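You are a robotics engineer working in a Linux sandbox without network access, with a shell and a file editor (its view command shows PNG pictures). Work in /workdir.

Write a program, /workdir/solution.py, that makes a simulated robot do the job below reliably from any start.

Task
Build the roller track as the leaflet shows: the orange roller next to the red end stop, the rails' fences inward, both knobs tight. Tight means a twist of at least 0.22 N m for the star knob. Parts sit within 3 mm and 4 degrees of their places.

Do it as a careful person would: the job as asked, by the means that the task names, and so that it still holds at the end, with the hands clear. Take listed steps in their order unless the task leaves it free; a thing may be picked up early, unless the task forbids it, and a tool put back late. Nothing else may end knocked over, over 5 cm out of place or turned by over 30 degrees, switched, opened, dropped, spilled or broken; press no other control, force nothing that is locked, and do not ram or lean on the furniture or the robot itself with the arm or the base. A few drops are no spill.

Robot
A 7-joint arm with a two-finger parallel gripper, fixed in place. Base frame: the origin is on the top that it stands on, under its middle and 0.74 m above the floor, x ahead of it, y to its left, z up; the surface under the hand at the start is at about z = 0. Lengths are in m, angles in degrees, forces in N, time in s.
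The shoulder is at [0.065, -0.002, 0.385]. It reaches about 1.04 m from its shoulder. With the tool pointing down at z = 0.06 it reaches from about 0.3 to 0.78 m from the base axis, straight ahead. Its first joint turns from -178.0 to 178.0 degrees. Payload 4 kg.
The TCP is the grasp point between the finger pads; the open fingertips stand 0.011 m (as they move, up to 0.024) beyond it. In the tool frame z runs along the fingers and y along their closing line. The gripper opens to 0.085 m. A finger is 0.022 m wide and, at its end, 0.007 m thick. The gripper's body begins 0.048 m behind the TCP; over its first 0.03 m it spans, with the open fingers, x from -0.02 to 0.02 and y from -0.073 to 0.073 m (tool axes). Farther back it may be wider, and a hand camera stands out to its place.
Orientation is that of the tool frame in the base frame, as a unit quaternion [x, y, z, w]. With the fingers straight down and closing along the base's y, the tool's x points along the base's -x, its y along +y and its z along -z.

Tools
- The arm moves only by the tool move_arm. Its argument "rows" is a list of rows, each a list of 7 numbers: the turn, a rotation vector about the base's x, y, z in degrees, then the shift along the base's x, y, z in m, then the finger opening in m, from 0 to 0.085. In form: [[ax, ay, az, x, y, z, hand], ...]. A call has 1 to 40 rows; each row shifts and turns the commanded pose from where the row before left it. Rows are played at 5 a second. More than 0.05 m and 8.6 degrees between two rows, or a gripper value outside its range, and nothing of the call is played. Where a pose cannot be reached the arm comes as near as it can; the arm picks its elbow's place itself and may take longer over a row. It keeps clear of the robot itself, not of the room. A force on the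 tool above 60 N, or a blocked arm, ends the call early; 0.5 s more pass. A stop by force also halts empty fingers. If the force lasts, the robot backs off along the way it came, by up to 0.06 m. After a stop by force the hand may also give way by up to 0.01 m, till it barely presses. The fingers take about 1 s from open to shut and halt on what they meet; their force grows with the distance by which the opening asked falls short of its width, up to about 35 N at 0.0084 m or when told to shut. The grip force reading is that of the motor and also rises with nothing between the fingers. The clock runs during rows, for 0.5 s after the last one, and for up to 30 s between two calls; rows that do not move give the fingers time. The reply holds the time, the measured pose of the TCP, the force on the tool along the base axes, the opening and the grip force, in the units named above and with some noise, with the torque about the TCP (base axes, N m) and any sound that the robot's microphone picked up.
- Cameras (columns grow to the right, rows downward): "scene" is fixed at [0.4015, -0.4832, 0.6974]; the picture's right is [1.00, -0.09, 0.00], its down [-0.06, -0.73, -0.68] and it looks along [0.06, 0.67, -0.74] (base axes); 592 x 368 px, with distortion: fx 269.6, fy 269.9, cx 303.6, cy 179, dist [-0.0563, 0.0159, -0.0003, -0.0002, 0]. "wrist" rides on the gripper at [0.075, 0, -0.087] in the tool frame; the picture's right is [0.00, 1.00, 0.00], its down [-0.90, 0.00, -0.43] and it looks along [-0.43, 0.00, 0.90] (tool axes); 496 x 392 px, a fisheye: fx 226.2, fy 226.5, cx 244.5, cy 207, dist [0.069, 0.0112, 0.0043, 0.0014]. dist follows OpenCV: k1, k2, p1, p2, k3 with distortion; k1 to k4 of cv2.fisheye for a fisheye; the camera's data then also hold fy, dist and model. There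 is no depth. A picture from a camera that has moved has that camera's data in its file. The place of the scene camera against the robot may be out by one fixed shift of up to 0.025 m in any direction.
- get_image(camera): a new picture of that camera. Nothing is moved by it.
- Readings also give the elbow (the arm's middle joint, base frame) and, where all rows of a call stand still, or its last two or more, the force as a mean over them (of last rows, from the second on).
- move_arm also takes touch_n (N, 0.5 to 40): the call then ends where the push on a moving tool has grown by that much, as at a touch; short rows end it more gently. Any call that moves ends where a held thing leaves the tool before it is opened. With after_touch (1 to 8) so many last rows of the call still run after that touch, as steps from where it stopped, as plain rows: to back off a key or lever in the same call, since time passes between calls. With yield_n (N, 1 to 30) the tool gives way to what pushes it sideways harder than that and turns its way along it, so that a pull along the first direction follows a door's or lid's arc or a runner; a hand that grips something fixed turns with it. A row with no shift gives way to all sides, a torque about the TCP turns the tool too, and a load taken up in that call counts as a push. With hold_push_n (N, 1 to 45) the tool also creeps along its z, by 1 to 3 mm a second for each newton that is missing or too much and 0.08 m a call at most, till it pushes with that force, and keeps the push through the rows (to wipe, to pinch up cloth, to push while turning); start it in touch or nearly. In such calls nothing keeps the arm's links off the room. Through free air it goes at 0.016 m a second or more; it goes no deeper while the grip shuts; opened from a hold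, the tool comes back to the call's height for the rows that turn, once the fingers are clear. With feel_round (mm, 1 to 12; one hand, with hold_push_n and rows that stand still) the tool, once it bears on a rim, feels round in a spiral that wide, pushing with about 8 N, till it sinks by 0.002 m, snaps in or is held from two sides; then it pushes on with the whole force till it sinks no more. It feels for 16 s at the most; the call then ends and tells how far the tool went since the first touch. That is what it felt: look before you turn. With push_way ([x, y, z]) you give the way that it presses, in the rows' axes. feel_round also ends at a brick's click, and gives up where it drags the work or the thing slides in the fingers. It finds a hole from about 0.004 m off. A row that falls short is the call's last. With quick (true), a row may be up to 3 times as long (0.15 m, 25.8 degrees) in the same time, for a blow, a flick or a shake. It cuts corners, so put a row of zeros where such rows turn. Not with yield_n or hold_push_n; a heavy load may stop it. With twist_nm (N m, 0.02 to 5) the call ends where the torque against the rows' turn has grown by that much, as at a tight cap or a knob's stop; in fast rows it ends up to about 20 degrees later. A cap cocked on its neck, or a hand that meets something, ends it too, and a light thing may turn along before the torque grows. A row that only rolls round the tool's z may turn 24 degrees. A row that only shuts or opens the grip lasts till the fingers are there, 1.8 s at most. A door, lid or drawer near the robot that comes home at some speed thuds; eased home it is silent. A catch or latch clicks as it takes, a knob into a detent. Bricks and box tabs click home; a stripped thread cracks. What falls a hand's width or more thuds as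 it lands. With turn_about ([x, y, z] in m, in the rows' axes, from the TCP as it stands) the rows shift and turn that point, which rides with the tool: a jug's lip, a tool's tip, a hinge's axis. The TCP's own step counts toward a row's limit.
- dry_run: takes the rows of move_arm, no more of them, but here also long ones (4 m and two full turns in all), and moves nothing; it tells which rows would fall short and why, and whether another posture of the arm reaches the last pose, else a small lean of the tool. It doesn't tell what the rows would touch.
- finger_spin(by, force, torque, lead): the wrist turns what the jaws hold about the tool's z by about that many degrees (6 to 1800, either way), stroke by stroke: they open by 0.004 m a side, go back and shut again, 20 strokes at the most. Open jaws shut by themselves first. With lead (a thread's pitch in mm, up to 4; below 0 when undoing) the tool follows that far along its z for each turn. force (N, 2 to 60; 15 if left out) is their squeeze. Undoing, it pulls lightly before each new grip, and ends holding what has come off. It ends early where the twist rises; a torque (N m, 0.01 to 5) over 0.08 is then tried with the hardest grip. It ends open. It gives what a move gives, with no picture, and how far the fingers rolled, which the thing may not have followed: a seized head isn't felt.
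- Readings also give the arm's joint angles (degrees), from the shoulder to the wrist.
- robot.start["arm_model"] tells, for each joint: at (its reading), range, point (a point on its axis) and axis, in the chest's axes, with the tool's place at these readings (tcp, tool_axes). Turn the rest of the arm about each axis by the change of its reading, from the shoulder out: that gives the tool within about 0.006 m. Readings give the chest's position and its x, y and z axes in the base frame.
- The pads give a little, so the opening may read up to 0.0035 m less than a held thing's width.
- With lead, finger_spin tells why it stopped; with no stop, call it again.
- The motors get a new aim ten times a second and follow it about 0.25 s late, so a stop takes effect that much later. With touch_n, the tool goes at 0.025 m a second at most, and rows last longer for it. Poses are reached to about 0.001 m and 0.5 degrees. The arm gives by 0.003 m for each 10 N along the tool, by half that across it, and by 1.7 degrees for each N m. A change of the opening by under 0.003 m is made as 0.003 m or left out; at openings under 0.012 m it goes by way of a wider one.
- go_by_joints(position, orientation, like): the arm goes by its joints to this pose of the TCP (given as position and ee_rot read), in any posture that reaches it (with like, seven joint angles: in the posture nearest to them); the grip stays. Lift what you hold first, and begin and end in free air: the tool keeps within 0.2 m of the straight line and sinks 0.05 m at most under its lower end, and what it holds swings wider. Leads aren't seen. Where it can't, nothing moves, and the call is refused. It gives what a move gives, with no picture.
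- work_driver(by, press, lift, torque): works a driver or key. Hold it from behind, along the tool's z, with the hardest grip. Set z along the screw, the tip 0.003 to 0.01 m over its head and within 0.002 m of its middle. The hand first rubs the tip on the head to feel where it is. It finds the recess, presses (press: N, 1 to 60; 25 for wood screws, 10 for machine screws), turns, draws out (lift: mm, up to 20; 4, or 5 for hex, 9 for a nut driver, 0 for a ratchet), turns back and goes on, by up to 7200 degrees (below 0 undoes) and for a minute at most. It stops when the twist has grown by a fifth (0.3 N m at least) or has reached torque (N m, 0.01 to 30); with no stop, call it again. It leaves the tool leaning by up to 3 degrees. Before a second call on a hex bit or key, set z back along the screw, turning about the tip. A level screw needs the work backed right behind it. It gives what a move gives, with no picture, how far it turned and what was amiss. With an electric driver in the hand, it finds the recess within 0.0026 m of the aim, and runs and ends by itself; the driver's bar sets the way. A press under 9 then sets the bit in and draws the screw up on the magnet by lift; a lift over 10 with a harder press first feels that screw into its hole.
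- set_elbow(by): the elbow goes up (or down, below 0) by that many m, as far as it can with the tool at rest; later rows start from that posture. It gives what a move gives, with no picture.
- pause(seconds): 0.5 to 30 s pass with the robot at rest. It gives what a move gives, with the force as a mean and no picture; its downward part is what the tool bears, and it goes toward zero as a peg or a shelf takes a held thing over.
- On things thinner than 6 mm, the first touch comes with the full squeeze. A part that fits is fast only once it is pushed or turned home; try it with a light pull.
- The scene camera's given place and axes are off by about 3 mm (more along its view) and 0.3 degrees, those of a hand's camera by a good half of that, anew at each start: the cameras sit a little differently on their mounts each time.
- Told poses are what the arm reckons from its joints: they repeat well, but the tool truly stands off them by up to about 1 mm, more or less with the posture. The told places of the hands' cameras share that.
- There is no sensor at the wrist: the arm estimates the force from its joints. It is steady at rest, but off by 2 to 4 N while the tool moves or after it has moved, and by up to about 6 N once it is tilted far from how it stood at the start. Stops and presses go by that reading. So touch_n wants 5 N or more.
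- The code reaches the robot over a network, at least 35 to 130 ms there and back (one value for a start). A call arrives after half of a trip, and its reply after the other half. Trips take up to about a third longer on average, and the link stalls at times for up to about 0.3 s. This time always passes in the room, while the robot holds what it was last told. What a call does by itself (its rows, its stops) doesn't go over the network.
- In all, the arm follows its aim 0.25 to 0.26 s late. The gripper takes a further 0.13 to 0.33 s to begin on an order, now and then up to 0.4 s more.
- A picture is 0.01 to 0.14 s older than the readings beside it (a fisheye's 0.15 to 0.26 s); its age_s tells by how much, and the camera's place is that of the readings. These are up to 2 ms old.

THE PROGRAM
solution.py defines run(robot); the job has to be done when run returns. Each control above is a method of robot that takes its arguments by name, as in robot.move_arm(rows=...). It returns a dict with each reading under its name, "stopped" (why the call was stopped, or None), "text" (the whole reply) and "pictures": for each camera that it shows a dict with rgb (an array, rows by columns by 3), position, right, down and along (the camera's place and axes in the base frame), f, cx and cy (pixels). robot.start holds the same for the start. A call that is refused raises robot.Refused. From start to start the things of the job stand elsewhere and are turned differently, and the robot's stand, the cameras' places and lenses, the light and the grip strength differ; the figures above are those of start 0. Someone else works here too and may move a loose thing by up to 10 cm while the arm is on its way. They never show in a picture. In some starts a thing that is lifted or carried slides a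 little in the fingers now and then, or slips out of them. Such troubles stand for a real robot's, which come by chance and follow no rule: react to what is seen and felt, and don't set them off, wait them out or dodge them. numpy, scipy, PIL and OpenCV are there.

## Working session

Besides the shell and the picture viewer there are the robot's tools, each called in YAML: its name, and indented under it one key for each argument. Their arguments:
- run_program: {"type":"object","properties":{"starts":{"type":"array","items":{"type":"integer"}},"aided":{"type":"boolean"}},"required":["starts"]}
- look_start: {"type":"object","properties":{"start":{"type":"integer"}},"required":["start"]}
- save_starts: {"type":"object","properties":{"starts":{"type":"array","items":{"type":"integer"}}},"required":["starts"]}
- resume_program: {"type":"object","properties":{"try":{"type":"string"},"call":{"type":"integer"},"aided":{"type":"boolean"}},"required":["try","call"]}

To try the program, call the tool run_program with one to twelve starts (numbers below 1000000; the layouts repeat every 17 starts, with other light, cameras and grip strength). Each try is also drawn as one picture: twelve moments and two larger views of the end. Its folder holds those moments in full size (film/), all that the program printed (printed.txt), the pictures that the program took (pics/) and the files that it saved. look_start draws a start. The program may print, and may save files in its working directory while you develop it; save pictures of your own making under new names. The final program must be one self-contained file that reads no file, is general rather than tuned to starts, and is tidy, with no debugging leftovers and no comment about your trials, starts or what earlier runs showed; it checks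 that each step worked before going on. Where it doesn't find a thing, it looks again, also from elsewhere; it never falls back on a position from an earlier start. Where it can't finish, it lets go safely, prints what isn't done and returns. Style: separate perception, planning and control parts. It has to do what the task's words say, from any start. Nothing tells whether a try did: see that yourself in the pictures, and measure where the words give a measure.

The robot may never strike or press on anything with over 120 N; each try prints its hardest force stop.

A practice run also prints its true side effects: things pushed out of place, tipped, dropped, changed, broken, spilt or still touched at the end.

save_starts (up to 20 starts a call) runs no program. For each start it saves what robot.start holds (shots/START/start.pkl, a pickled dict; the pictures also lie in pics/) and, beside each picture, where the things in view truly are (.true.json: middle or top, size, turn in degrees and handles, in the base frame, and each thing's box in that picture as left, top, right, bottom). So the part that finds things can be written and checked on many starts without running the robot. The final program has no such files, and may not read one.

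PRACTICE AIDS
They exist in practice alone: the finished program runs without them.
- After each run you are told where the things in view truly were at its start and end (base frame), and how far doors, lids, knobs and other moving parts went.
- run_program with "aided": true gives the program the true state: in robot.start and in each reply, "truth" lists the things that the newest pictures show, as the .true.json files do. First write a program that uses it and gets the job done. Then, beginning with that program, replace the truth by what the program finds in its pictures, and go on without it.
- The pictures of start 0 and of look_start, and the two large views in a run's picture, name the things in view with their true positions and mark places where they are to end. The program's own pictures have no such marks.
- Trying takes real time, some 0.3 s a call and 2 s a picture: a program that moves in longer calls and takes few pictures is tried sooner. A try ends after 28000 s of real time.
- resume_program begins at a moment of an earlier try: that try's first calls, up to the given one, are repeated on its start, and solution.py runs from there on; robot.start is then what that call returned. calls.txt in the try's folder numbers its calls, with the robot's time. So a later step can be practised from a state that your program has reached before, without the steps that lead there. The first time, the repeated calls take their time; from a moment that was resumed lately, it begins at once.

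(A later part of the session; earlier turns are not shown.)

run_program:
  starts: [14,4,5,12,15,6,11,0]
  aided: true

```text
start 14: the program ran to its end; ended at 1151 s after 610 calls; force stops 0; side effects: none; picture: runs/024_start14/film.png
truly, at the start (base frame, m): steel roller middle [0.33, 0.737, 0.019], turned -90.0 degrees; steel roller middle [0.33, 0.513, 0.019], turned -90.0 degrees; steel roller middle [0.33, 0.625, 0.019], turned -90.0 degrees; steel roller middle [0.33, 0.569, 0.019], turned -90.0 degrees; brake roller middle [0.33, 0.681, 0.019], turned -90.0 degrees; guide rail middle [0.29, 0.108, 0.013], turned 2.0 degrees; guide rail middle [0.424, -0.027, 0.013], turned -27.0 degrees; star knob middle [0.288, -0.17, 0.02], turned -59.0 degrees; star knob middle [0.423, -0.155, 0.02], turned -138.0 degrees; track frame middle [0.33, 0.3, 0.039], turned -90.0 degrees
truly, at the end (base frame, m): steel roller middle [0.33, 0.252, 0.038], turned -90.0 degrees; steel roller middle [0.33, 0.42, 0.038], turned -90.0 degrees; steel roller middle [0.33, 0.308, 0.038], turned -90.0 degrees; steel roller middle [0.33, 0.363, 0.038], turned -90.0 degrees; brake roller middle [0.33, 0.197, 0.038], turned -90.0 degrees; guide rail middle [0.429, 0.301, 0.059], turned -90.0 degrees; guide rail middle [0.232, 0.301, 0.059], turned 90.0 degrees; star knob middle [0.227, 0.3, 0.068], turned 44.0 degrees; star knob middle [0.433, 0.3, 0.068], turned -97.0 degrees; track frame middle [0.33, 0.3, 0.039], turned -90.0 degrees; leaflet middle [0.635, 0.377, 0.133], turned -85.0 degrees
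FAULT held 1
Setback: the steel roller does not sit in the fingers as it should
FAULT inspect 1
Setback: the steel roller 1 is not to be seen in its seat
FAULT confirm 6
Setback: the part is not where it was seen
FAULT lay 7
Setback: the right rail does not go into its seat
FAULT stroke 7
Setback: the fingers did not shut on the knob
Setback: the knob does not sit in the fingers as it should
The roller track is built.

start 4: the program ran to its end; ended at 2422 s after 904 calls; force stops 0; side effects: none; picture: runs/024_start4/film.png
truly, at the start (base frame, m): steel roller middle [0.33, 0.737, 0.019], turned -90.0 degrees; steel roller middle [0.33, 0.513, 0.019], turned -90.0 degrees; steel roller middle [0.33, 0.625, 0.019], turned -90.0 degrees; steel roller middle [0.33, 0.569, 0.019], turned -90.0 degrees; brake roller middle [0.33, 0.681, 0.019], turned -90.0 degrees; guide rail middle [0.329, 0.087, 0.013], turned -8.0 degrees; guide rail middle [0.354, -0.044, 0.013], turned 15.0 degrees; star knob middle [0.151, -0.095, 0.02], turned -124.0 degrees; star knob middle [0.283, -0.14, 0.02], turned -111.0 degrees; track frame middle [0.33, 0.3, 0.039], turned -90.0 degrees
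truly, at the end (base frame, m): steel roller middle [0.33, 0.308, 0.038], turned -90.0 degrees; steel roller middle [0.331, 0.42, 0.038], turned -90.0 degrees; steel roller middle [0.33, 0.251, 0.038], turned -90.0 degrees; steel roller middle [0.331, 0.364, 0.038], turned -90.0 degrees; brake roller middle [0.33, 0.196, 0.038], turned -90.0 degrees; guide rail middle [0.429, 0.3, 0.059], turned -90.0 degrees; guide rail middle [0.231, 0.301, 0.059], turned 90.0 degrees; star knob middle [0.227, 0.3, 0.068], turned -64.0 degrees; star knob middle [0.433, 0.3, 0.069], turned -141.0 degrees
FAULT held 2
Setback: the steel roller does not sit in the fingers as it should
FAULT inspect 2
Setback: the steel roller 2 is not to be seen in its seat
FAULT confirm 15
Setback: the part is not where it was seen
FAULT lay 7
Setback: the right rail does not go into its seat
Setback: the knob is not where it was seen
FAULT stroke 19
Setback: the fingers did not shut on the knob
Setback: the knob is not where it was seen
Setback: no knob was found
Setback: the knob is not where it was seen
Setback: the fingers did not shut on the knob
Setback: the fingers did not shut on the knob
Setback: the fingers did not shut on the knob
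Not done: left knob not fitted

start 5: the program ran to its end; ended at 1070 s after 553 calls; force stops 0; side effects: none; picture: runs/024_start5/film.png
truly, at the start (base frame, m): steel roller middle [0.28, 0.537, 0.019], turned -90.0 degrees; steel roller middle [0.28, 0.313, 0.019], turned -90.0 degrees; steel roller middle [0.28, 0.425, 0.019], turned -90.0 degrees; steel roller middle [0.28, 0.369, 0.019], turned -90.0 degrees; brake roller middle [0.28, 0.481, 0.019], turned -90.0 degrees; guide rail middle [0.283, -0.136, 0.013], turned -7.0 degrees; guide rail middle [0.28, -0.225, 0.013], turned 4.0 degrees; star knob middle [0.248, -0.332, 0.02], turned -22.0 degrees; star knob middle [0.392, -0.349, 0.02], turned 40.0 degrees; leaflet middle [0.553, 0.183, 0.133], turned -94.0 degrees; track frame middle [0.28, 0.1, 0.039], turned -90.0 degrees
truly, at the end (base frame, m): steel roller middle [0.28, 0.109, 0.038], turned -90.0 degrees; steel roller middle [0.281, 0.22, 0.038], turned -90.0 degrees; steel roller middle [0.279, 0.053, 0.038], turned -90.0 degrees; steel roller middle [0.28, 0.164, 0.038], turned -90.0 degrees; brake roller middle [0.281, -0.004, 0.038], turned -90.0 degrees; guide rail middle [0.378, 0.099, 0.059], turned -90.0 degrees; guide rail middle [0.181, 0.101, 0.059], turned 90.0 degrees; star knob middle [0.177, 0.1, 0.068], turned 88.0 degrees; star knob middle [0.383, 0.1, 0.068], turned 66.0 degrees; track frame middle [0.28, 0.1, 0.039], turned -90.0 degrees; leaflet middle [0.553, 0.183, 0.133], turned -94.0 degrees
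FAULT held 1
Setback: the steel roller does not sit in the fingers as it should
FAULT confirm 3
Setback: the part is not where it was seen
FAULT inspect 5
Setback: the orange roller is not to be seen in its seat
FAULT lay 7
Setback: the right rail does not go into its seat
FAULT stroke 8
Setback: the fingers did not shut on the knob
The roller track is built.

start 12: the program ran to its end; ended at 1068 s after 563 calls; force stops 0; side effects: none; picture: runs/024_start12/film.png
truly, at the start (base frame, m): steel roller middle [0.28, 0.587, 0.019], turned -90.0 degrees; steel roller middle [0.28, 0.363, 0.019], turned -90.0 degrees; steel roller middle [0.28, 0.475, 0.019], turned -90.0 degrees; steel roller middle [0.28, 0.419, 0.019], turned -90.0 degrees; brake roller middle [0.28, 0.531, 0.019], turned -90.0 degrees; guide rail middle [0.23, -0.099, 0.013], turned 1.0 degrees; guide rail middle [0.27, -0.165, 0.013], turned 3.0 degrees; star knob middle [0.229, -0.311, 0.02], turned 85.0 degrees; star knob middle [0.434, -0.236, 0.02], turned 19.0 degrees; leaflet middle [0.566, 0.209, 0.133], turned -73.0 degrees; track frame middle [0.28, 0.15, 0.039], turned -90.0 degrees
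truly, at the end (base frame, m): steel roller middle [0.28, 0.101, 0.038], turned -90.0 degrees; steel roller middle [0.28, 0.27, 0.038], turned -90.0 degrees; steel roller middle [0.28, 0.159, 0.038], turned -90.0 degrees; steel roller middle [0.281, 0.214, 0.038], turned -90.0 degrees; brake roller middle [0.281, 0.046, 0.038], turned -90.0 degrees; guide rail middle [0.379, 0.15, 0.059], turned -90.0 degrees; guide rail middle [0.181, 0.15, 0.059], turned 90.0 degrees; star knob middle [0.177, 0.15, 0.068], turned 167.0 degrees; star knob middle [0.383, 0.15, 0.068], turned 81.0 degrees; track frame middle [0.28, 0.15, 0.039], turned -90.0 degrees; leaflet middle [0.566, 0.209, 0.133], turned -73.0 degrees
FAULT held 3
Setback: the steel roller does not sit in the fingers as it should
FAULT confirm 12
Setback: the part is not where it was seen
FAULT inspect 5
Setback: the orange roller is not to be seen in its seat
FAULT lay 6
Setback: the orange roller does not go into its seat
Setback: the rail is not where it was seen
FAULT stroke 6
Setback: the fingers did not shut on the knob
The roller track is built.

start 15: the program ran to its end; ended at 1836 s after 824 calls; force stops 0; side effects: none; picture: runs/024_start15/film.png
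truly, at the start (base frame, m): steel roller middle [0.613, 0.146, 0.019], turned -135.0 degrees; steel roller middle [0.455, -0.012, 0.019], turned -135.0 degrees; steel roller middle [0.534, 0.067, 0.019], turned -135.0 degrees; steel roller middle [0.494, 0.028, 0.019], turned -135.0 degrees; brake roller middle [0.573, 0.107, 0.019], turned -135.0 degrees; guide rail middle [0.13, -0.305, 0.013], turned -43.0 degrees; guide rail middle [0.031, -0.32, 0.013], turned -55.0 degrees; star knob middle [-0.104, -0.353, 0.02], turned 168.0 degrees; star knob middle [0.095, -0.617, 0.02], turned -117.0 degrees; leaflet middle [0.453, -0.462, 0.133], turned -134.0 degrees; track frame middle [0.304, -0.163, 0.039], turned -135.0 degrees
truly, at the end (base frame, m): steel roller middle [0.31, -0.156, 0.038], turned -135.0 degrees; steel roller middle [0.389, -0.078, 0.038], turned -135.0 degrees; steel roller middle [0.27, -0.197, 0.038], turned -135.0 degrees; steel roller middle [0.35, -0.117, 0.038], turned -135.0 degrees; brake roller middle [0.231, -0.236, 0.038], turned -135.0 degrees; guide rail middle [0.375, -0.232, 0.059], turned -135.0 degrees; guide rail middle [0.235, -0.092, 0.059], turned 45.0 degrees; star knob middle [0.377, -0.235, 0.068], turned -112.0 degrees; star knob middle [0.231, -0.09, 0.068], turned -104.0 degrees; track frame middle [0.304, -0.162, 0.039], turned -135.0 degrees; leaflet middle [0.453, -0.462, 0.133], turned -134.0 degrees
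FAULT confirm 1
Setback: the part is not where it was seen
FAULT lay 3
Setback: the steel roller 3 does not go into its seat
FAULT inspect 4
Setback: the steel roller 4 is not to be seen in its seat
FAULT held 7
Setback: the orange roller does not sit in the fingers as it should
FAULT stroke 1
Setback: the fingers did not shut on the knob
Setback: the arm was held up on its way
Setback: the knob does not get tight
The roller track is built.

start 6: the program ran to its end; ended at 1476 s after 743 calls; force stops 0; side effects: none; picture: runs/024_start6/film.png
truly, at the start (base frame, m): steel roller middle [0.33, 0.337, 0.019], turned -90.0 degrees; steel roller middle [0.33, 0.113, 0.019], turned -90.0 degrees; steel roller middle [0.33, 0.225, 0.019], turned -90.0 degrees; steel roller middle [0.33, 0.169, 0.019], turned -90.0 degrees; brake roller middle [0.33, 0.281, 0.019], turned -90.0 degrees; guide rail middle [0.357, -0.313, 0.013], turned 9.0 degrees; guide rail middle [0.314, -0.392, 0.013], turned 0.0 degrees; star knob middle [0.215, -0.563, 0.02], turned -128.0 degrees; star knob middle [0.359, -0.48, 0.02], turned -173.0 degrees; leaflet middle [0.645, -0.202, 0.133], turned -86.0 degrees; track frame middle [0.33, -0.1, 0.039], turned -90.0 degrees
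truly, at the end (base frame, m): steel roller middle [0.316, -0.145, 0.038], turned -89.0 degrees; steel roller middle [0.313, 0.023, 0.038], turned -89.0 degrees; steel roller middle [0.315, -0.089, 0.038], turned -89.0 degrees; steel roller middle [0.314, -0.033, 0.038], turned -89.0 degrees; brake roller middle [0.317, -0.201, 0.038], turned -89.0 degrees; guide rail middle [0.413, -0.095, 0.059], turned -89.0 degrees; guide rail middle [0.215, -0.1, 0.059], turned 91.0 degrees; star knob middle [0.211, -0.099, 0.068], turned -98.0 degrees; star knob middle [0.417, -0.095, 0.068], turned -146.0 degrees; track frame middle [0.314, -0.097, 0.039], turned -89.0 degrees; leaflet middle [0.645, -0.202, 0.133], turned -86.0 degrees
FAULT confirm 5
Setback: the part is not where it was seen
FAULT held 5
Setback: the orange roller does not sit in the fingers as it should
FAULT lay 7
Setback: the left rail does not go into its seat
FAULT inspect 7
Setback: the left rail is not to be seen in its seat
FAULT stroke 10
Setback: the fingers did not shut on the knob
Setback: the knob is not where it was seen
Setback: the knob does not get tight
Setback: the frame is not where it was seen
The roller track is built.

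start 11: the program ran to its end; ended at 1365 s after 522 calls; force stops 0; side effects: none; picture: runs/024_start11/film.png
truly, at the start (base frame, m): steel roller middle [0.33, 0.537, 0.019], turned -90.0 degrees; steel roller middle [0.33, 0.313, 0.019], turned -90.0 degrees; steel roller middle [0.33, 0.425, 0.019], turned -90.0 degrees; steel roller middle [0.33, 0.369, 0.019], turned -90.0 degrees; brake roller middle [0.33, 0.481, 0.019], turned -90.0 degrees; guide rail middle [0.304, -0.129, 0.013], turned -179.0 degrees; guide rail middle [0.415, -0.206, 0.013], turned -6.0 degrees; star knob middle [0.203, -0.228, 0.02], turned 177.0 degrees; star knob middle [0.306, -0.354, 0.02], turned 79.0 degrees; leaflet middle [0.634, 0.097, 0.133], turned -94.0 degrees; track frame middle [0.33, 0.1, 0.039], turned -90.0 degrees
truly, at the end (base frame, m): steel roller middle [0.331, 0.108, 0.038], turned -90.0 degrees; steel roller middle [0.33, 0.22, 0.038], turned -90.0 degrees; steel roller middle [0.331, 0.051, 0.038], turned -90.0 degrees; steel roller middle [0.33, 0.164, 0.038], turned -90.0 degrees; brake roller middle [0.331, -0.004, 0.038], turned -90.0 degrees; guide rail middle [0.304, -0.129, 0.013], turned -179.0 degrees; guide rail middle [0.43, 0.1, 0.059], turned -90.0 degrees; star knob middle [0.203, -0.228, 0.02], turned 177.0 degrees; star knob middle [0.306, -0.354, 0.02], turned 79.0 degrees; track frame middle [0.33, 0.1, 0.039], turned -90.0 degrees; leaflet middle [0.634, 0.097, 0.133], turned -94.0 degrees
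FAULT lay 1
Setback: the steel roller 1 does not go into its seat
FAULT held 3
Setback: the steel roller does not sit in the fingers as it should
FAULT inspect 3
Setback: the steel roller 3 is not to be seen in its seat
FAULT confirm 16
Setback: the part is not where it was seen
Setback: the rail is not where it was seen
Setback: the rail slipped out of the fingers
Setback: the hand can't get at the rail
Setback: the hand can't get at the rail
Setback: the hand can't get at the rail
Setback: the hand can't get at the rail
Setback: the hand can't get at the rail
Setback: the hand can't get at the rail
Setback: the hand can't get at the rail
Setback: the hand can't get at the rail
Setback: the hand can't get at the rail
Not done: right rail not fitted, right knob not fitted, left knob not fitted

start 0: the program ran to its end; ended at 1298 s after 639 calls; force stops 0; side effects: none; picture: runs/024_start0/film.png
truly, at the start (base frame, m): steel roller middle [0.33, 0.637, 0.019], turned -90.0 degrees; steel roller middle [0.33, 0.413, 0.019], turned -90.0 degrees; steel roller middle [0.33, 0.525, 0.019], turned -90.0 degrees; steel roller middle [0.33, 0.469, 0.019], turned -90.0 degrees; brake roller middle [0.33, 0.581, 0.019], turned -90.0 degrees; guide rail middle [0.282, -0.014, 0.013], turned -3.0 degrees; guide rail middle [0.39, -0.123, 0.013], turned 0.0 degrees; star knob middle [0.414, -0.284, 0.02], turned 42.0 degrees; star knob middle [0.331, -0.224, 0.02], turned -117.0 degrees; track frame middle [0.33, 0.2, 0.039], turned -90.0 degrees
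truly, at the end (base frame, m): steel roller middle [0.33, 0.207, 0.038], turned -90.0 degrees; steel roller middle [0.33, 0.319, 0.038], turned -90.0 degrees; steel roller middle [0.33, 0.151, 0.038], turned -90.0 degrees; steel roller middle [0.33, 0.264, 0.038], turned -90.0 degrees; brake roller middle [0.331, 0.096, 0.038], turned -90.0 degrees; guide rail middle [0.43, 0.199, 0.059], turned -90.0 degrees; guide rail middle [0.231, 0.2, 0.059], turned 90.0 degrees; star knob middle [0.227, 0.2, 0.068], turned 95.0 degrees; star knob middle [0.433, 0.2, 0.068], turned -47.0 degrees; track frame middle [0.33, 0.2, 0.039], turned -90.0 degrees; leaflet middle [0.636, 0.245, 0.133], turned -86.0 degrees
FAULT lay 1
Setback: the steel roller 1 does not go into its seat
FAULT confirm 3
Setback: the part is not where it was seen
FAULT held 4
Setback: the steel roller does not sit in the fingers as it should
FAULT inspect 6
Setback: the right rail is not to be seen in its seat
FAULT stroke 12
Setback: the fingers did not shut on the knob
The roller track is built.
```

```bash
cd /workdir; for s in 11 4 6 15; do echo "== $s"; n=$(grep -n "PRINT" runs/024_start$s/trace.txt | grep "stroke\|confirm 16" | head -1 | cut -d: -f1); grep -n "HUNT\|RIGHT\|PRINT\|UNWIND" runs/024_start$s/trace.txt | awk -F: -v n=$n '$1>=n-60' | cut -c1-170 | head -32; done
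```

```text
== 11
191:    HUNT1 steel roller [343. 114.  41.] 4 views 7s s0.46 n758 [335. 110.  38.] tilt 0 z [-0.  0.  1.] x [ 1.   -0.01  0.  ] OK
245:PRINT FAULT confirm 16
246:PRINT Setback: the part is not where it was seen
268:    HUNT2 orange roller [334. 486.  19.] 4 views 5s s0.70 n609 [332. 483.  19.] tilt 1 z [0.01 0.   1.  ] x [ 1.   -0.01 -0.01] OK
308:PRINT Setback: the rail is not where it was seen
332:PRINT Setback: the rail slipped out of the fingers
354:    HUNT3 rail [ 306. -128.    9.] 4 views 21s s0.77 n1292 [ 305. -131.    8.] tilt 2 z [0.   0.03 1.  ] x [-1.   -0.01  0.  ] OK
378:PRINT Setback: the hand can't get at the rail
391:PRINT Setback: the hand can't get at the rail
405:PRINT Setback: the hand can't get at the rail
426:    HUNT4 rail [ 304. -124.   10.] 4 views 18s s0.79 n1294 [ 305. -131.    9.] tilt 0 z [-0.    0.01  1.  ] x [-1.   -0.01 -0.  ] OK
427:PRINT Setback: the hand can't get at the rail
440:PRINT Setback: the hand can't get at the rail
454:PRINT Setback: the hand can't get at the rail
467:PRINT Setback: the hand can't get at the rail
480:PRINT Setback: the hand can't get at the rail
501:    HUNT5 rail [ 305. -121.   11.] 4 views 20s s0.77 n1298 [ 305. -132.    9.] tilt 1 z [0.   0.02 1.  ] x [-1.   -0.01  0.  ] OK
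502:PRINT Setback: the hand can't get at the rail
505:PRINT Not done: right rail not fitted, right knob not fitted, left knob not fitted
== 4
473:PRINT FAULT stroke 19
474:PRINT Setback: the fingers did not shut on the knob
493:PRINT Setback: the knob is not where it was seen
514:    HUNT2 knob [433. 299.  82.] 4 views 39s s0.41 n441 [433. 300.  94.] tilt 177 z [-0.01  0.05 -1.  ] x [-0.15  0.99  0.05] no
523:    HUNT3 knob [-69. 394.  94.] 4 views 18s s0.08 n401 [-185.  350.  125.] tilt 91 z [ 0.97  0.25 -0.01] x [-0.01 -0.02 -1.  ] no
530:    HUNT4 knob [-121.  367.   13.] 3 views 13s s0.08 n309 [-160.  364.   58.] tilt 86 z [-0.93 -0.37  0.07] x [-0.04 -0.08 -1.  ] no
549:    HUNT5 knob [-114.  221.   12.] 2 views 10s s0.07 n207 [-160.  154.   18.] tilt 87 z [0.93 0.35 0.06] x [-0.13  0.49 -0.86] no
554:    HUNT6 knob [-78. 264.  70.] 2 views 10s s0.08 n206 [-131.  296.   43.] tilt 53 z [0.77 0.21 0.6 ] x [ 0.58  0.15 -0.8 ] no
563:    HUNT7 knob [-98. 433.  76.] 4 views 18s s0.03 n390 [-182.  371.   86.] tilt 42 z [0.38 0.55 0.75] x [ 0.39  0.63 -0.67] no
570:    HUNT8 knob [-116.  423.   62.] 3 views 13s s0.11 n303 [-134.  420.   50.] tilt 75 z [ 0.97 -0.    0.25] x [ 0.25 -0.01 -0.97] no
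587:    HUNT9 knob [-73. 271.  81.] 2 views 10s s0.29 n235 [-125.  278.   46.] tilt 82 z [ 0.99 -0.01  0.13] x [ 0.13 -0.01 -0.99] no
596:    HUNT10 knob [-100.  432.   88.] 4 views 18s s0.15 n422 [-180.  363.   97.] tilt 59 z [0.86 0.   0.51] x [ 0.46  0.44 -0.77] no
603:    HUNT11 knob [-124.  417.   43.] 3 views 14s s0.02 n324 [-160.  415.   51.] tilt 85 z [-0.99  0.14  0.08] x [-0.08  0.01 -1.  ] no
606:PRINT Setback: no knob was found
623:PRINT Setback: the knob is not where it was seen
644:    HUNT12 knob [437. 298.  87.] 4 views 35s s0.44 n402 [437. 299.  72.] tilt 26 z [-0.39  0.2   0.9 ] x [-0.85  0.3  -0.44] no
651:    HUNT13 knob [-130.  392.   15.] 3 views 14s s0.13 n345 [-171.  395.   41.] tilt 91 z [ 1.   -0.03 -0.03] x [-0.02  0.08 -1.  ] no
662:    HUNT14 knob [-157.  313.   69.] 3 views 13s s0.10 n335 [-204.  315.   65.] tilt 92 z [ 1.    0.07 -0.03] x [-0.06  0.49 -0.87] no
682:    HUNT15 knob [268. 185.  28.] 4 views 34s s0.51 n39 [256. 180.  18.] tilt 134 z [ 0.64 -0.32 -0.7 ] x [-0.42  0.61 -0.67] no
690:    HUNT16 knob [-171.  285.   71.] 3 views 14s s0.13 n354 [-229.  326.   40.] tilt 91 z [ 1.   -0.04 -0.01] x [ 0.01  0.5  -0.87] no
717:PRINT Setback: the fingers did not shut on the knob
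742:PRINT Setback: the fingers did not shut on the knob
764:    HUNT17 knob [434. 303.  92.] 4 views 35s s0.44 n404 [438. 299.  73.] tilt 27 z [-0.41  0.19  0.89] x [-0.84  0.31 -0.45] no
777:    HUNT18 knob [-97. 326.  85.] 3 views 14s s0.07 n310 [-147.  342.   35.] tilt 88 z [-0.99 -0.1   0.04] x [-0.04 -0.02 -1.  ] no
798:    HUNT19 knob [-113.  323.   83.] 3 views 14s s0.06 n320 [-159.  312.   69.] tilt 38 z [-0.37 -0.49  0.79] x [-0.19 -0.79 -0.58] no
803:    UNWIND
810:    HUNT20 knob [-134.  487.   22.] 3 views 14s s0.13 n325 [-134.  468.   37.] tilt 140 z [-0.62 -0.15 -0.77] x [ 0.76 -0.35 -0.55] no
833:PRINT Setback: the fingers did not shut on the knob
837:PRINT Not done: left knob not fitted
== 6
372:PRINT FAULT stroke 10
373:PRINT Setback: the fingers did not shut on the knob
390:PRINT Setback: the knob is not where it was seen
409:    HUNT2 knob [221. -97.  93.] 3 views 26s s0.81 n307 [ 221. -100.   70.] tilt 5 z [0.04 0.06 1.  ] x [-0.88 -0.47  0.07] OK
577:PRINT Setback: the knob does not get tight
597:    HUNT3 knob [221. -97.  88.] 3 views 26s s0.76 n319 [ 223. -101.   68.] tilt 7 z [-0.04  0.12  0.99] x [-0.15 -0.98  0.11] OK
618:PRINT Setback: the frame is not where it was seen
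640:    HUNT4 knob [ 209. -100.   88.] 3 views 25s s0.74 n286 [ 211. -102.   68.] tilt 5 z [-0.07  0.05  1.  ] x [ 0.69 -0.72  0.08] OK
754:PRINT The roller track is built.
== 15
331:PRINT FAULT stroke 1
332:PRINT Setback: the fingers did not shut on the knob
352:    HUNT2 knob [231. -86.  96.] 3 views 23s s0.53 n331 [233. -89. 100.] tilt 171 z [-0.15  0.06 -0.99] x [-0.54  0.83  0.14] no
361:    HUNT3 knob [ 251. -288.   24.] 4 views 35s s0.26 n149 [ 211. -250.   23.] tilt 85 z [ 0.59 -0.8   0.08] x [ 0.45  0.25 -0.86] no
370:    HUNT4 knob [ 184. -236.   40.] 4 views 36s s0.43 n67 [ 194. -223.   21.] tilt 138 z [-0.64  0.18 -0.75] x [ 0.39 -0.77 -0.51] no
377:    HUNT5 knob [ 60. 236.  15.] 3 views 15s s0.10 n319 [-14. 211.  12.] tilt 85 z [ 0.8  -0.59  0.08] x [ 0.07 -0.04 -1.  ] no
397:    HUNT6 knob [ 240. -290.   28.] 4 views 34s s0.28 n221 [ 219. -269.   22.] tilt 85 z [0.69 0.72 0.08] x [-0.08  0.19 -0.98] no
406:    HUNT7 knob [391. -56.  31.] 4 views 35s s0.23 n149 [349. -27.  18.] tilt 140 z [-0.23 -0.6  -0.77] x [ 0.34  0.69 -0.64] no
426:    HUNT8 knob [ 246. -289.   28.] 4 views 36s s0.37 n146 [ 218. -245.   10.] tilt 94 z [-0.7  -0.71 -0.07] x [ 0.07  0.04 -1.  ] no
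433:    HUNT9 knob [ 175. -219.   28.] 3 views 28s s0.32 n131 [ 181. -215.   29.] tilt 140 z [ 0.61 -0.17 -0.77] x [-0.71  0.31 -0.63] no
447:PRINT Setback: the arm was held up on its way
470:    HUNT10 knob [230. -89. 100.] 3 views 26s s0.84 n286 [231. -88.  74.] tilt 1 z [ 0.01 -0.02  1.  ] x [-1.   -0.05  0.01] OK
680:PRINT Setback: the knob does not get tight
700:    HUNT11 knob [232. -89.  92.] 3 views 25s s0.86 n295 [232. -88.  67.] tilt 0 z [-0.01 -0.    1.  ] x [ 0.84 -0.55  0.  ] OK
799:PRINT The roller track is built.
```

```bash
cd /workdir; ls; wc -l src/*.py; cat src/5_job.py
```

```text
__pycache__
dev
m1.png
m2.png
m3.png
m4.png
old
pics
runs
shots
solution.py
src
start0
  436 src/1_models.py
  539 src/2_perception.py
  303 src/3_planning.py
  239 src/4_control.py
  362 src/5_job.py
 1879 total


# ======================================================================================
# The job: what stands where, and the leaflet's steps
# ======================================================================================

Seat = namedtuple("Seat", "kind name x y z yaw")
SIDES = ((-1, "right"), (1, "left"))
SEATS = ([Seat("steel roller", f"steel roller {number + 1}", x, 0, AXLE_HEIGHT, 90) for number, x in enumerate(SLOTS[:-1])]
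         + [Seat("orange roller", "orange roller", SLOTS[-1], 0, AXLE_HEIGHT, 90)]
         + [Seat("rail", side + " rail", 0, sign * STUD_LINE, BEAM_TOP, 90 - 90 * sign) for sign, side in SIDES]
         + [Seat("knob", side + " knob", 0, sign * STUD_LINE, BEAM_TOP + RAIL_PLATE, 0) for sign, side in SIDES])

# The wrist's azimuths and radius for each round of looking over the bench; a later round is for what is still missing.
SURVEYS = (((75, 35, -5, -45, -85), 0.30), ((-65, -25, 15, 55, 95), 0.42), ((100, 50, 0, -50, -100), 0.34))
SURVEY_HEIGHT, SURVEY_PITCH = 0.32, -15


class Bench:
    """What is known to stand where."""

    def __init__(self):
        self.frame, self.leaflet = None, None
        self.loose = []
        self.fitted = {}  # for each filled seat, its part's pose in the frame's axes
        self.tight = set()
        self.vacated = []  # the sites on the bench from which rails and knobs were taken
        self.racks = []  # the pieces of the rack from which rollers were taken
        self.doubted = []  # the points at which a close look did not bear out a part
        self.stale = True  # whether things may have moved since the bench was last looked over

    def seated(self, seat):
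        return MODELS[seat.kind].at(self.frame.pose @ self.fitted[seat])

    def record(self, seat, place):
        self.fitted[seat] = inverse(self.frame.pose) @ place

    def track(self):
        return make_track([MODELS[seat.kind].at(place) for seat, place in self.fitted.items()])

    def surroundings(self):
        return [STAND] + ([self.leaflet] if self.leaflet else []) + self.racks + self.loose

    def bodies(self, but=None):
        track = [self.frame] + [self.seated(seat) for seat in self.fitted if seat != but] if self.frame else []
        return [body for body in self.surroundings() + track if body is not but]

    def free_seats(self, kind):
        return [seat for seat in SEATS if seat.kind == kind and seat not in self.fitted]

    def untight(self):
        return [seat for seat in self.fitted if seat.kind == "knob" and seat not in self.tight]

    def parts(self, kind):
        return [part for part in self.loose if part.kind == kind]

    def lacks(self, kind):
        return len(self.free_seats(kind)) - len(self.parts(kind))

    def target(self, seat):
        """Where the seat's part is to be. A knob is set on so that its first turn passes the arm's outward direction."""
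        place = self.frame.pose @ pose(seat.x, seat.y, seat.z, seat.yaw)
        return pose(*place[:3, 3], outward(place[:3, 3]) + FIRST_TURN / 2) if seat.kind == "knob" else place

    def take_stock(self, views):
        """Finds the frame, the leaflet and the loose parts anew."""
        mosaic, self.loose = Mosaic(views), []
        self.fitted = {seat: place for seat, place in self.fitted.items() if seat not in self.untight()}
        found = search(mosaic, self.track(), 1, [STAND])
        if found:
            self.frame = FRAME.at(levelled(found[0].pose))
        elif self.frame and not self.locate_frame(clearest(views, self.frame, [])[0]):
            self.frame = None
        self.leaflet = next(iter(search(mosaic, LEAFLET, 1, self.bodies(but=self.leaflet))), self.leaflet)
        for kind in ("orange roller", "rail", "knob", "steel roller"):
            if self.lacks(kind):
                self.loose += search(mosaic, MODELS[kind], self.lacks(kind), self.bodies())

    def admit(self, part):
        """Takes note of a part that was found lying anyhow; a knob may turn out to stand on its stud."""
        studs = self.free_seats("knob") if part.kind == "knob" and tilt(part.pose) < 6 else []
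        under = [seat for seat in studs if (np.abs(part.position - self.target(seat)[:3, 3]) < [0.007, 0.007, 0.011]).all()]
        if under:
            self.record(under[0], levelled(part.pose))
        else:
            self.loose.append(part)

    def withdraw(self, part):
        """Takes note that a loose part is gone from its place."""
        if part.kind in RIGHTING and part not in self.fallen(part.kind):
            self.vacated.append(part.position[:2])
        elif "roller" in part.kind and abs(part.position[2] - ROLLER_RADIUS - RACK_TOP) < 0.002:
            self.racks.append(RACK.at(part.pose))
        self.loose.remove(part)

    def fallen(self, kind):
        """The parts of that kind that do not stand or lie flat on the bench, the uppermost first."""
        parts = [part for part in self.parts(kind) if tilt(part.pose) > 3 or part.middle[2] - part.bounds.half[2] > 0.004]
        return sorted(parts, key=lambda part: -part.middle[2])

    def doubtful(self, kind):
        return [part for part in self.parts(kind) if any(np.linalg.norm(part.middle - point) < 0.02 for point in self.doubted)]

    def locate_frame(self, view, others=()):
        """Fits the frame, with what is on it, to the view, and tells whether it was seen."""
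        guess = self.track().at(raised(self.frame.pose, -self.frame.position[2]))
        found = fit(guess, [view], self.surroundings() + list(others), LOOKS["frame"].settled)
        seen = found.support > LOOKS["frame"].least_known
        if seen:
            self.frame = FRAME.at(levelled(found.body.pose))
        return seen

    def confirm(self, part, view):
        """The loose part as the view shows it."""
        least = LOOKS[part.kind].least_known * (0.8 if part in self.fallen(part.kind) else 1)
        self.loose.remove(part)
        found = refit([part], [view], self.bodies(), reach=14)
        if found.support < least:
            self.doubted.append(part.middle)
            raise Setback(f"the {part.kind} is not where it was seen")
        self.loose.append(found.body)
        return found.body

    def inspect(self, seat, place, view):
        """Whether the view shows a part at about that place, sitting in the seat."""
        part = MODELS[seat.kind].at(place)
        self.locate_frame(view, [part])
        found = fit(part, [view], self.bodies(), LOOKS[seat.kind].settled)
        ends = np.outer([-0.8, 0.8], [part.bounds.half[0], 0, 0])
        miss = transform(found.body.pose, ends) - transform(self.target(seat), ends)
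        return found.support > 0.4 and np.abs(miss[:, :2]).max() < 0.004 and miss[:, 2].max() < 0.005


class Job:
    """Carries out the leaflet's steps, and checks each before going on."""

    TRIES = 9

    def __init__(self, robot):
        self.arm, self.bench = Arm(robot), Bench()
        self.origin = None  # the tool pose from which the held part was lifted
        self.surveys = 0

    def survey(self, kind):
        """Looks over the bench, from ever more places, till the frame, the leaflet and all of that kind are found."""
        arm, bench, shots, cleared = self.arm, self.bench, [], []
        arm.asked, aside = WIDE_OPEN, wrap(15 * self.surveys, 40)
        self.surveys += 1
        for azimuths, radius in SURVEYS:
            here = posture_of(arm.tool)[0]
            for azimuth in azimuths[::1 if abs(azimuths[0] - here) < abs(azimuths[-1] - here) else -1]:
                arm.travel(tool_in([azimuth + aside, radius, SURVEY_HEIGHT, 0, SURVEY_PITCH, 0]), bench.bodies())
                shots.append(arm.shoot())
            arm.mount = arm.mount or calibrate(shots)
            views = [View(picture, WIDE_OPEN, arm.mount) for picture, _ in shots]
            bench.take_stock(views)
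            if bench.frame:
                cleared += self.hunt(kind, views, cleared)
            if bench.frame and bench.leaflet and not bench.lacks(kind):
                break
        if not bench.frame:
            raise Setback("the frame was not found")
        bench.stale = False

    def examine(self, kind, point):
        """Looks from all round at what lies about the point, and tells whether it is a part of that kind."""
        arm, bench, views = self.arm, self.bench, []
        for tool in vantages(point, bench.bodies()):
            with suppress(Setback):
                arm.travel(tool, bench.bodies())
                views.append(arm.look())
        part = identify(MODELS[kind], point, views, bench.bodies()) if len(views) > 1 else None
        if part:
            bench.admit(part)
        return part is not None

    def hunt(self, kind, views, cleared):
        """Examines what may be a fallen part of that kind till none is missing, and returns the points that held none."""
        bench, empty = self.bench, []
        for part in bench.doubtful(kind):
            bench.loose.remove(part)
            self.examine(kind, part.middle)
        bench.doubted = []
        suspects = Evidence(views, kind, bench.bodies()).suspects(4, bench.frame.position, cleared) if bench.lacks(kind) else ()
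        for point in suspects:
            if not self.examine(kind, point):
                empty.append(point)
            elif not bench.lacks(kind):
                break
        return empty

    def plan(self, kind):
        """The transfer to make next. A fallen part comes first, since it may lie in the way of the others."""
        bench = self.bench
        targets = {seat: bench.target(seat) for seat in bench.free_seats(kind)}
        for part in bench.fallen(kind):
            transfer = plan_next([part], targets, bench.bodies()) if tilt(part.pose) < 30 else None
            if transfer is None and kind in RIGHTING:
                transfer = plan_righting(part, bench.vacated, bench.bodies(but=part))
            if transfer:
                return transfer
        return plan_next([part for part in bench.parts(kind) if part not in bench.fallen(kind)], targets, bench.bodies())

    def approach(self, kind):
        """Goes over the part that is to be moved next, and returns a transfer that suits it as it is seen from there."""
        arm, bench = self.arm, self.bench
        if not bench.parts(kind):
            raise Setback(f"no {kind} was found")
        for _ in range(3):
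            transfer = self.plan(kind)
            if transfer is None:
                break
            arm.asked = HANDLING[kind].ready
            arm.travel(backed(transfer.part.pose @ transfer.grasp, APPROACH), bench.bodies())
            part = bench.confirm(transfer.part, arm.look())
            if accessible(part.pose @ transfer.grasp, (transfer.hold.width, arm.asked), bench.bodies(but=part), gap=0):
                return transfer._replace(part=part)
        raise Setback(f"the hand can't get at the {kind}")

    def take(self, transfer):
        arm, bench, part = self.arm, self.bench, transfer.part
        width, held = transfer.hold.width, inverse(transfer.hold.tools[0])
        arm.follow([backed(part.pose @ transfer.grasp, 0.035)])
        part = bench.confirm(part, arm.look())
        if arm.feel_to(part.pose @ transfer.grasp) > 0.003:
            raise Setback(f"the fingers met something on their way to the {part.kind}")
        arm.set_opening(0.0)
        if abs(arm.opening - width) > min(0.003, width / 2):
            raise Setback(f"the fingers did not shut on the {part.kind}")
        bench.withdraw(part)
        # The pads centre and square the part; the rest of the tool's miss stays in the grip.
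        miss = offset(arm.tool, part.pose @ transfer.grasp) * [1, 0, 1, 0, 1, 0]
        arm.load, arm.gripped = part.at(nudged(np.eye(4), miss) @ held), width
        lift = way_out(arm.tool, arm.opening, arm.load, bench.bodies())
        self.origin = raised(lift[-1], -LIFT)
        arm.follow(lift)

    def aim(self, transfer):
        """Sees how the part sits in the fingers and where its seat is, and returns the tool pose that joins them."""
        arm, bench, seat = self.arm, self.bench, transfer.seat

        def tool_for(place):
            return place @ transfer.put @ inverse(arm.load.pose @ transfer.hold.tools[0])

        lookout = tool_for(bench.target(seat) @ pose(*HANDLING[seat.kind].lookout))
        arm.travel(with_room(lookout, arm.opening, arm.load, bench.bodies()), bench.bodies())
        view = arm.look()
        found = fit_held(arm.carried, view, bench.bodies())
        if found.support < HELD_SUPPORT:
            raise Setback(f"the {seat.kind} does not sit in the fingers as it should")
        arm.load = arm.load.at(inverse(view.tool) @ found.body.pose)
        if not bench.locate_frame(view, [arm.carried]):
            raise Setback("the frame is not where it was seen")
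        return tool_for(bench.target(seat))

    def put(self, transfer):
        """Lowers the held part into its seat, and returns where it then is."""
        arm, seat = self.arm, transfer.seat
        for doubt in (3, 5, 7):
            goal = self.aim(transfer)
            if {"rail": lay_rail, "knob": start_knob}.get(seat.kind, lay_roller)(arm, goal, doubt):
                return arm.carried.pose @ transfer.hold.tools[0] @ inverse(transfer.put)
            arm.follow([raised(goal, 0.03)])
        raise Setback(f"the {seat.name} does not go into its seat")

    def set_down(self, transfer):
        """Lays a fallen part on the bench, to be found anew as it settles."""
        arm, bench = self.arm, self.bench
        arm.travel(raised(transfer.put, 0.03), bench.bodies())
        arm.feel_to(raised(transfer.put, -0.001))
        bench.loose.append(arm.carried)
        bench.stale = True
        self.release(transfer.part.kind)

    def release(self, kind):
        self.arm.set_opening(HANDLING[kind].release)
        self.arm.follow([backed(self.arm.tool, 0.04)])

    def check_seated(self, seat, place):
        self.arm.asked = WIDE_OPEN
        for distance in (0.015, 0.025, 0.02):
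            self.arm.follow([backed(self.arm.tool, distance)])
            if self.bench.inspect(seat, place, self.arm.look()):
                return
        raise Setback(f"the {seat.name} is not to be seen in its seat")

    def fit_next(self, transfer):
        place, seat, kind = self.put(transfer), transfer.seat, transfer.part.kind
        self.release(kind)
        if kind == "knob":
            height = self.bench.target(seat)[2, 3] + THREAD_LENGTH - THREAD_PITCH * FIRST_TURN / 360
            self.bench.record(seat, pose(*place[:2, 3], height, heading(place)))
        else:
            self.check_seated(seat, place)
            self.bench.record(seat, self.bench.target(seat))

    def tighten(self, seat):
        arm, bench = self.arm, self.bench
        home = bench.target(seat)[:3, 3]
        strokes = plan_strokes(home, bench.bodies(but=seat))
        if strokes is None:
            raise Setback(f"the hand can't turn the {seat.name}")
        screwer = Screwer(arm, strokes, bench.seated(seat), home[2])
        arm.asked = HANDLING["knob"].release
        arm.travel(backed(screwer.tool_at(screwer.yaw), 0.04), bench.bodies())
        try:
            screwer.tighten()
        finally:
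            bench.record(seat, pose(*screwer.centre, screwer.yaw))
        bench.tight.add(seat)
        self.release("knob")

    def let_go(self):
        """Puts a held part down where it was lifted, and draws the open hand away."""
        arm = self.arm
        with suppress(Setback):
            if arm.load:
                arm.travel(raised(self.origin, LIFT), self.bench.bodies())
        with suppress(Setback):
            if arm.load:
                arm.feel_to(raised(arm.tool, -above(arm, self.origin) - 0.002))
        with suppress(Setback):
            if arm.asked == 0:
                arm.set_opening(min(WIDE_OPEN, arm.opening + 0.014))
            arm.play([raised(arm.tool, np.clip(0.2 - arm.tool[2, 3], 0, 0.07))])

    def undone(self):
        """The seats that still need work, in the leaflet's order."""
        return [seat for seat in SEATS if seat not in self.bench.fitted or seat in self.bench.untight()]

    def advance(self):
        """Does the next step, or looks over the bench where that has to come first."""
        bench, kind = self.bench, self.undone()[0].kind
        if bench.stale or bench.lacks(kind) and not bench.untight():
            self.survey(kind)
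        if bench.untight():
            self.tighten(bench.untight()[0])
        elif self.undone()[0].kind == kind:
            transfer = self.approach(kind)
            self.take(transfer)
            (self.fit_next if transfer.seat else self.set_down)(transfer)

    def build(self):
        tries = Counter()
        while self.undone() and tries[len(self.undone())] < self.TRIES:
            tries[len(self.undone())] += 1
            try:
                self.advance()
            except Setback as setback:
                print("Setback:", setback)
                self.bench.stale = True
                self.let_go()


def run(robot):
    job = Job(robot)
    try:
        job.build()
    finally:
        job.let_go()
        left = [seat.name + (" not tight" if seat in job.bench.fitted else " not fitted") for seat in job.undone()]
        print("Not done: " + ", ".join(left) if left else "The roller track is built.")
```

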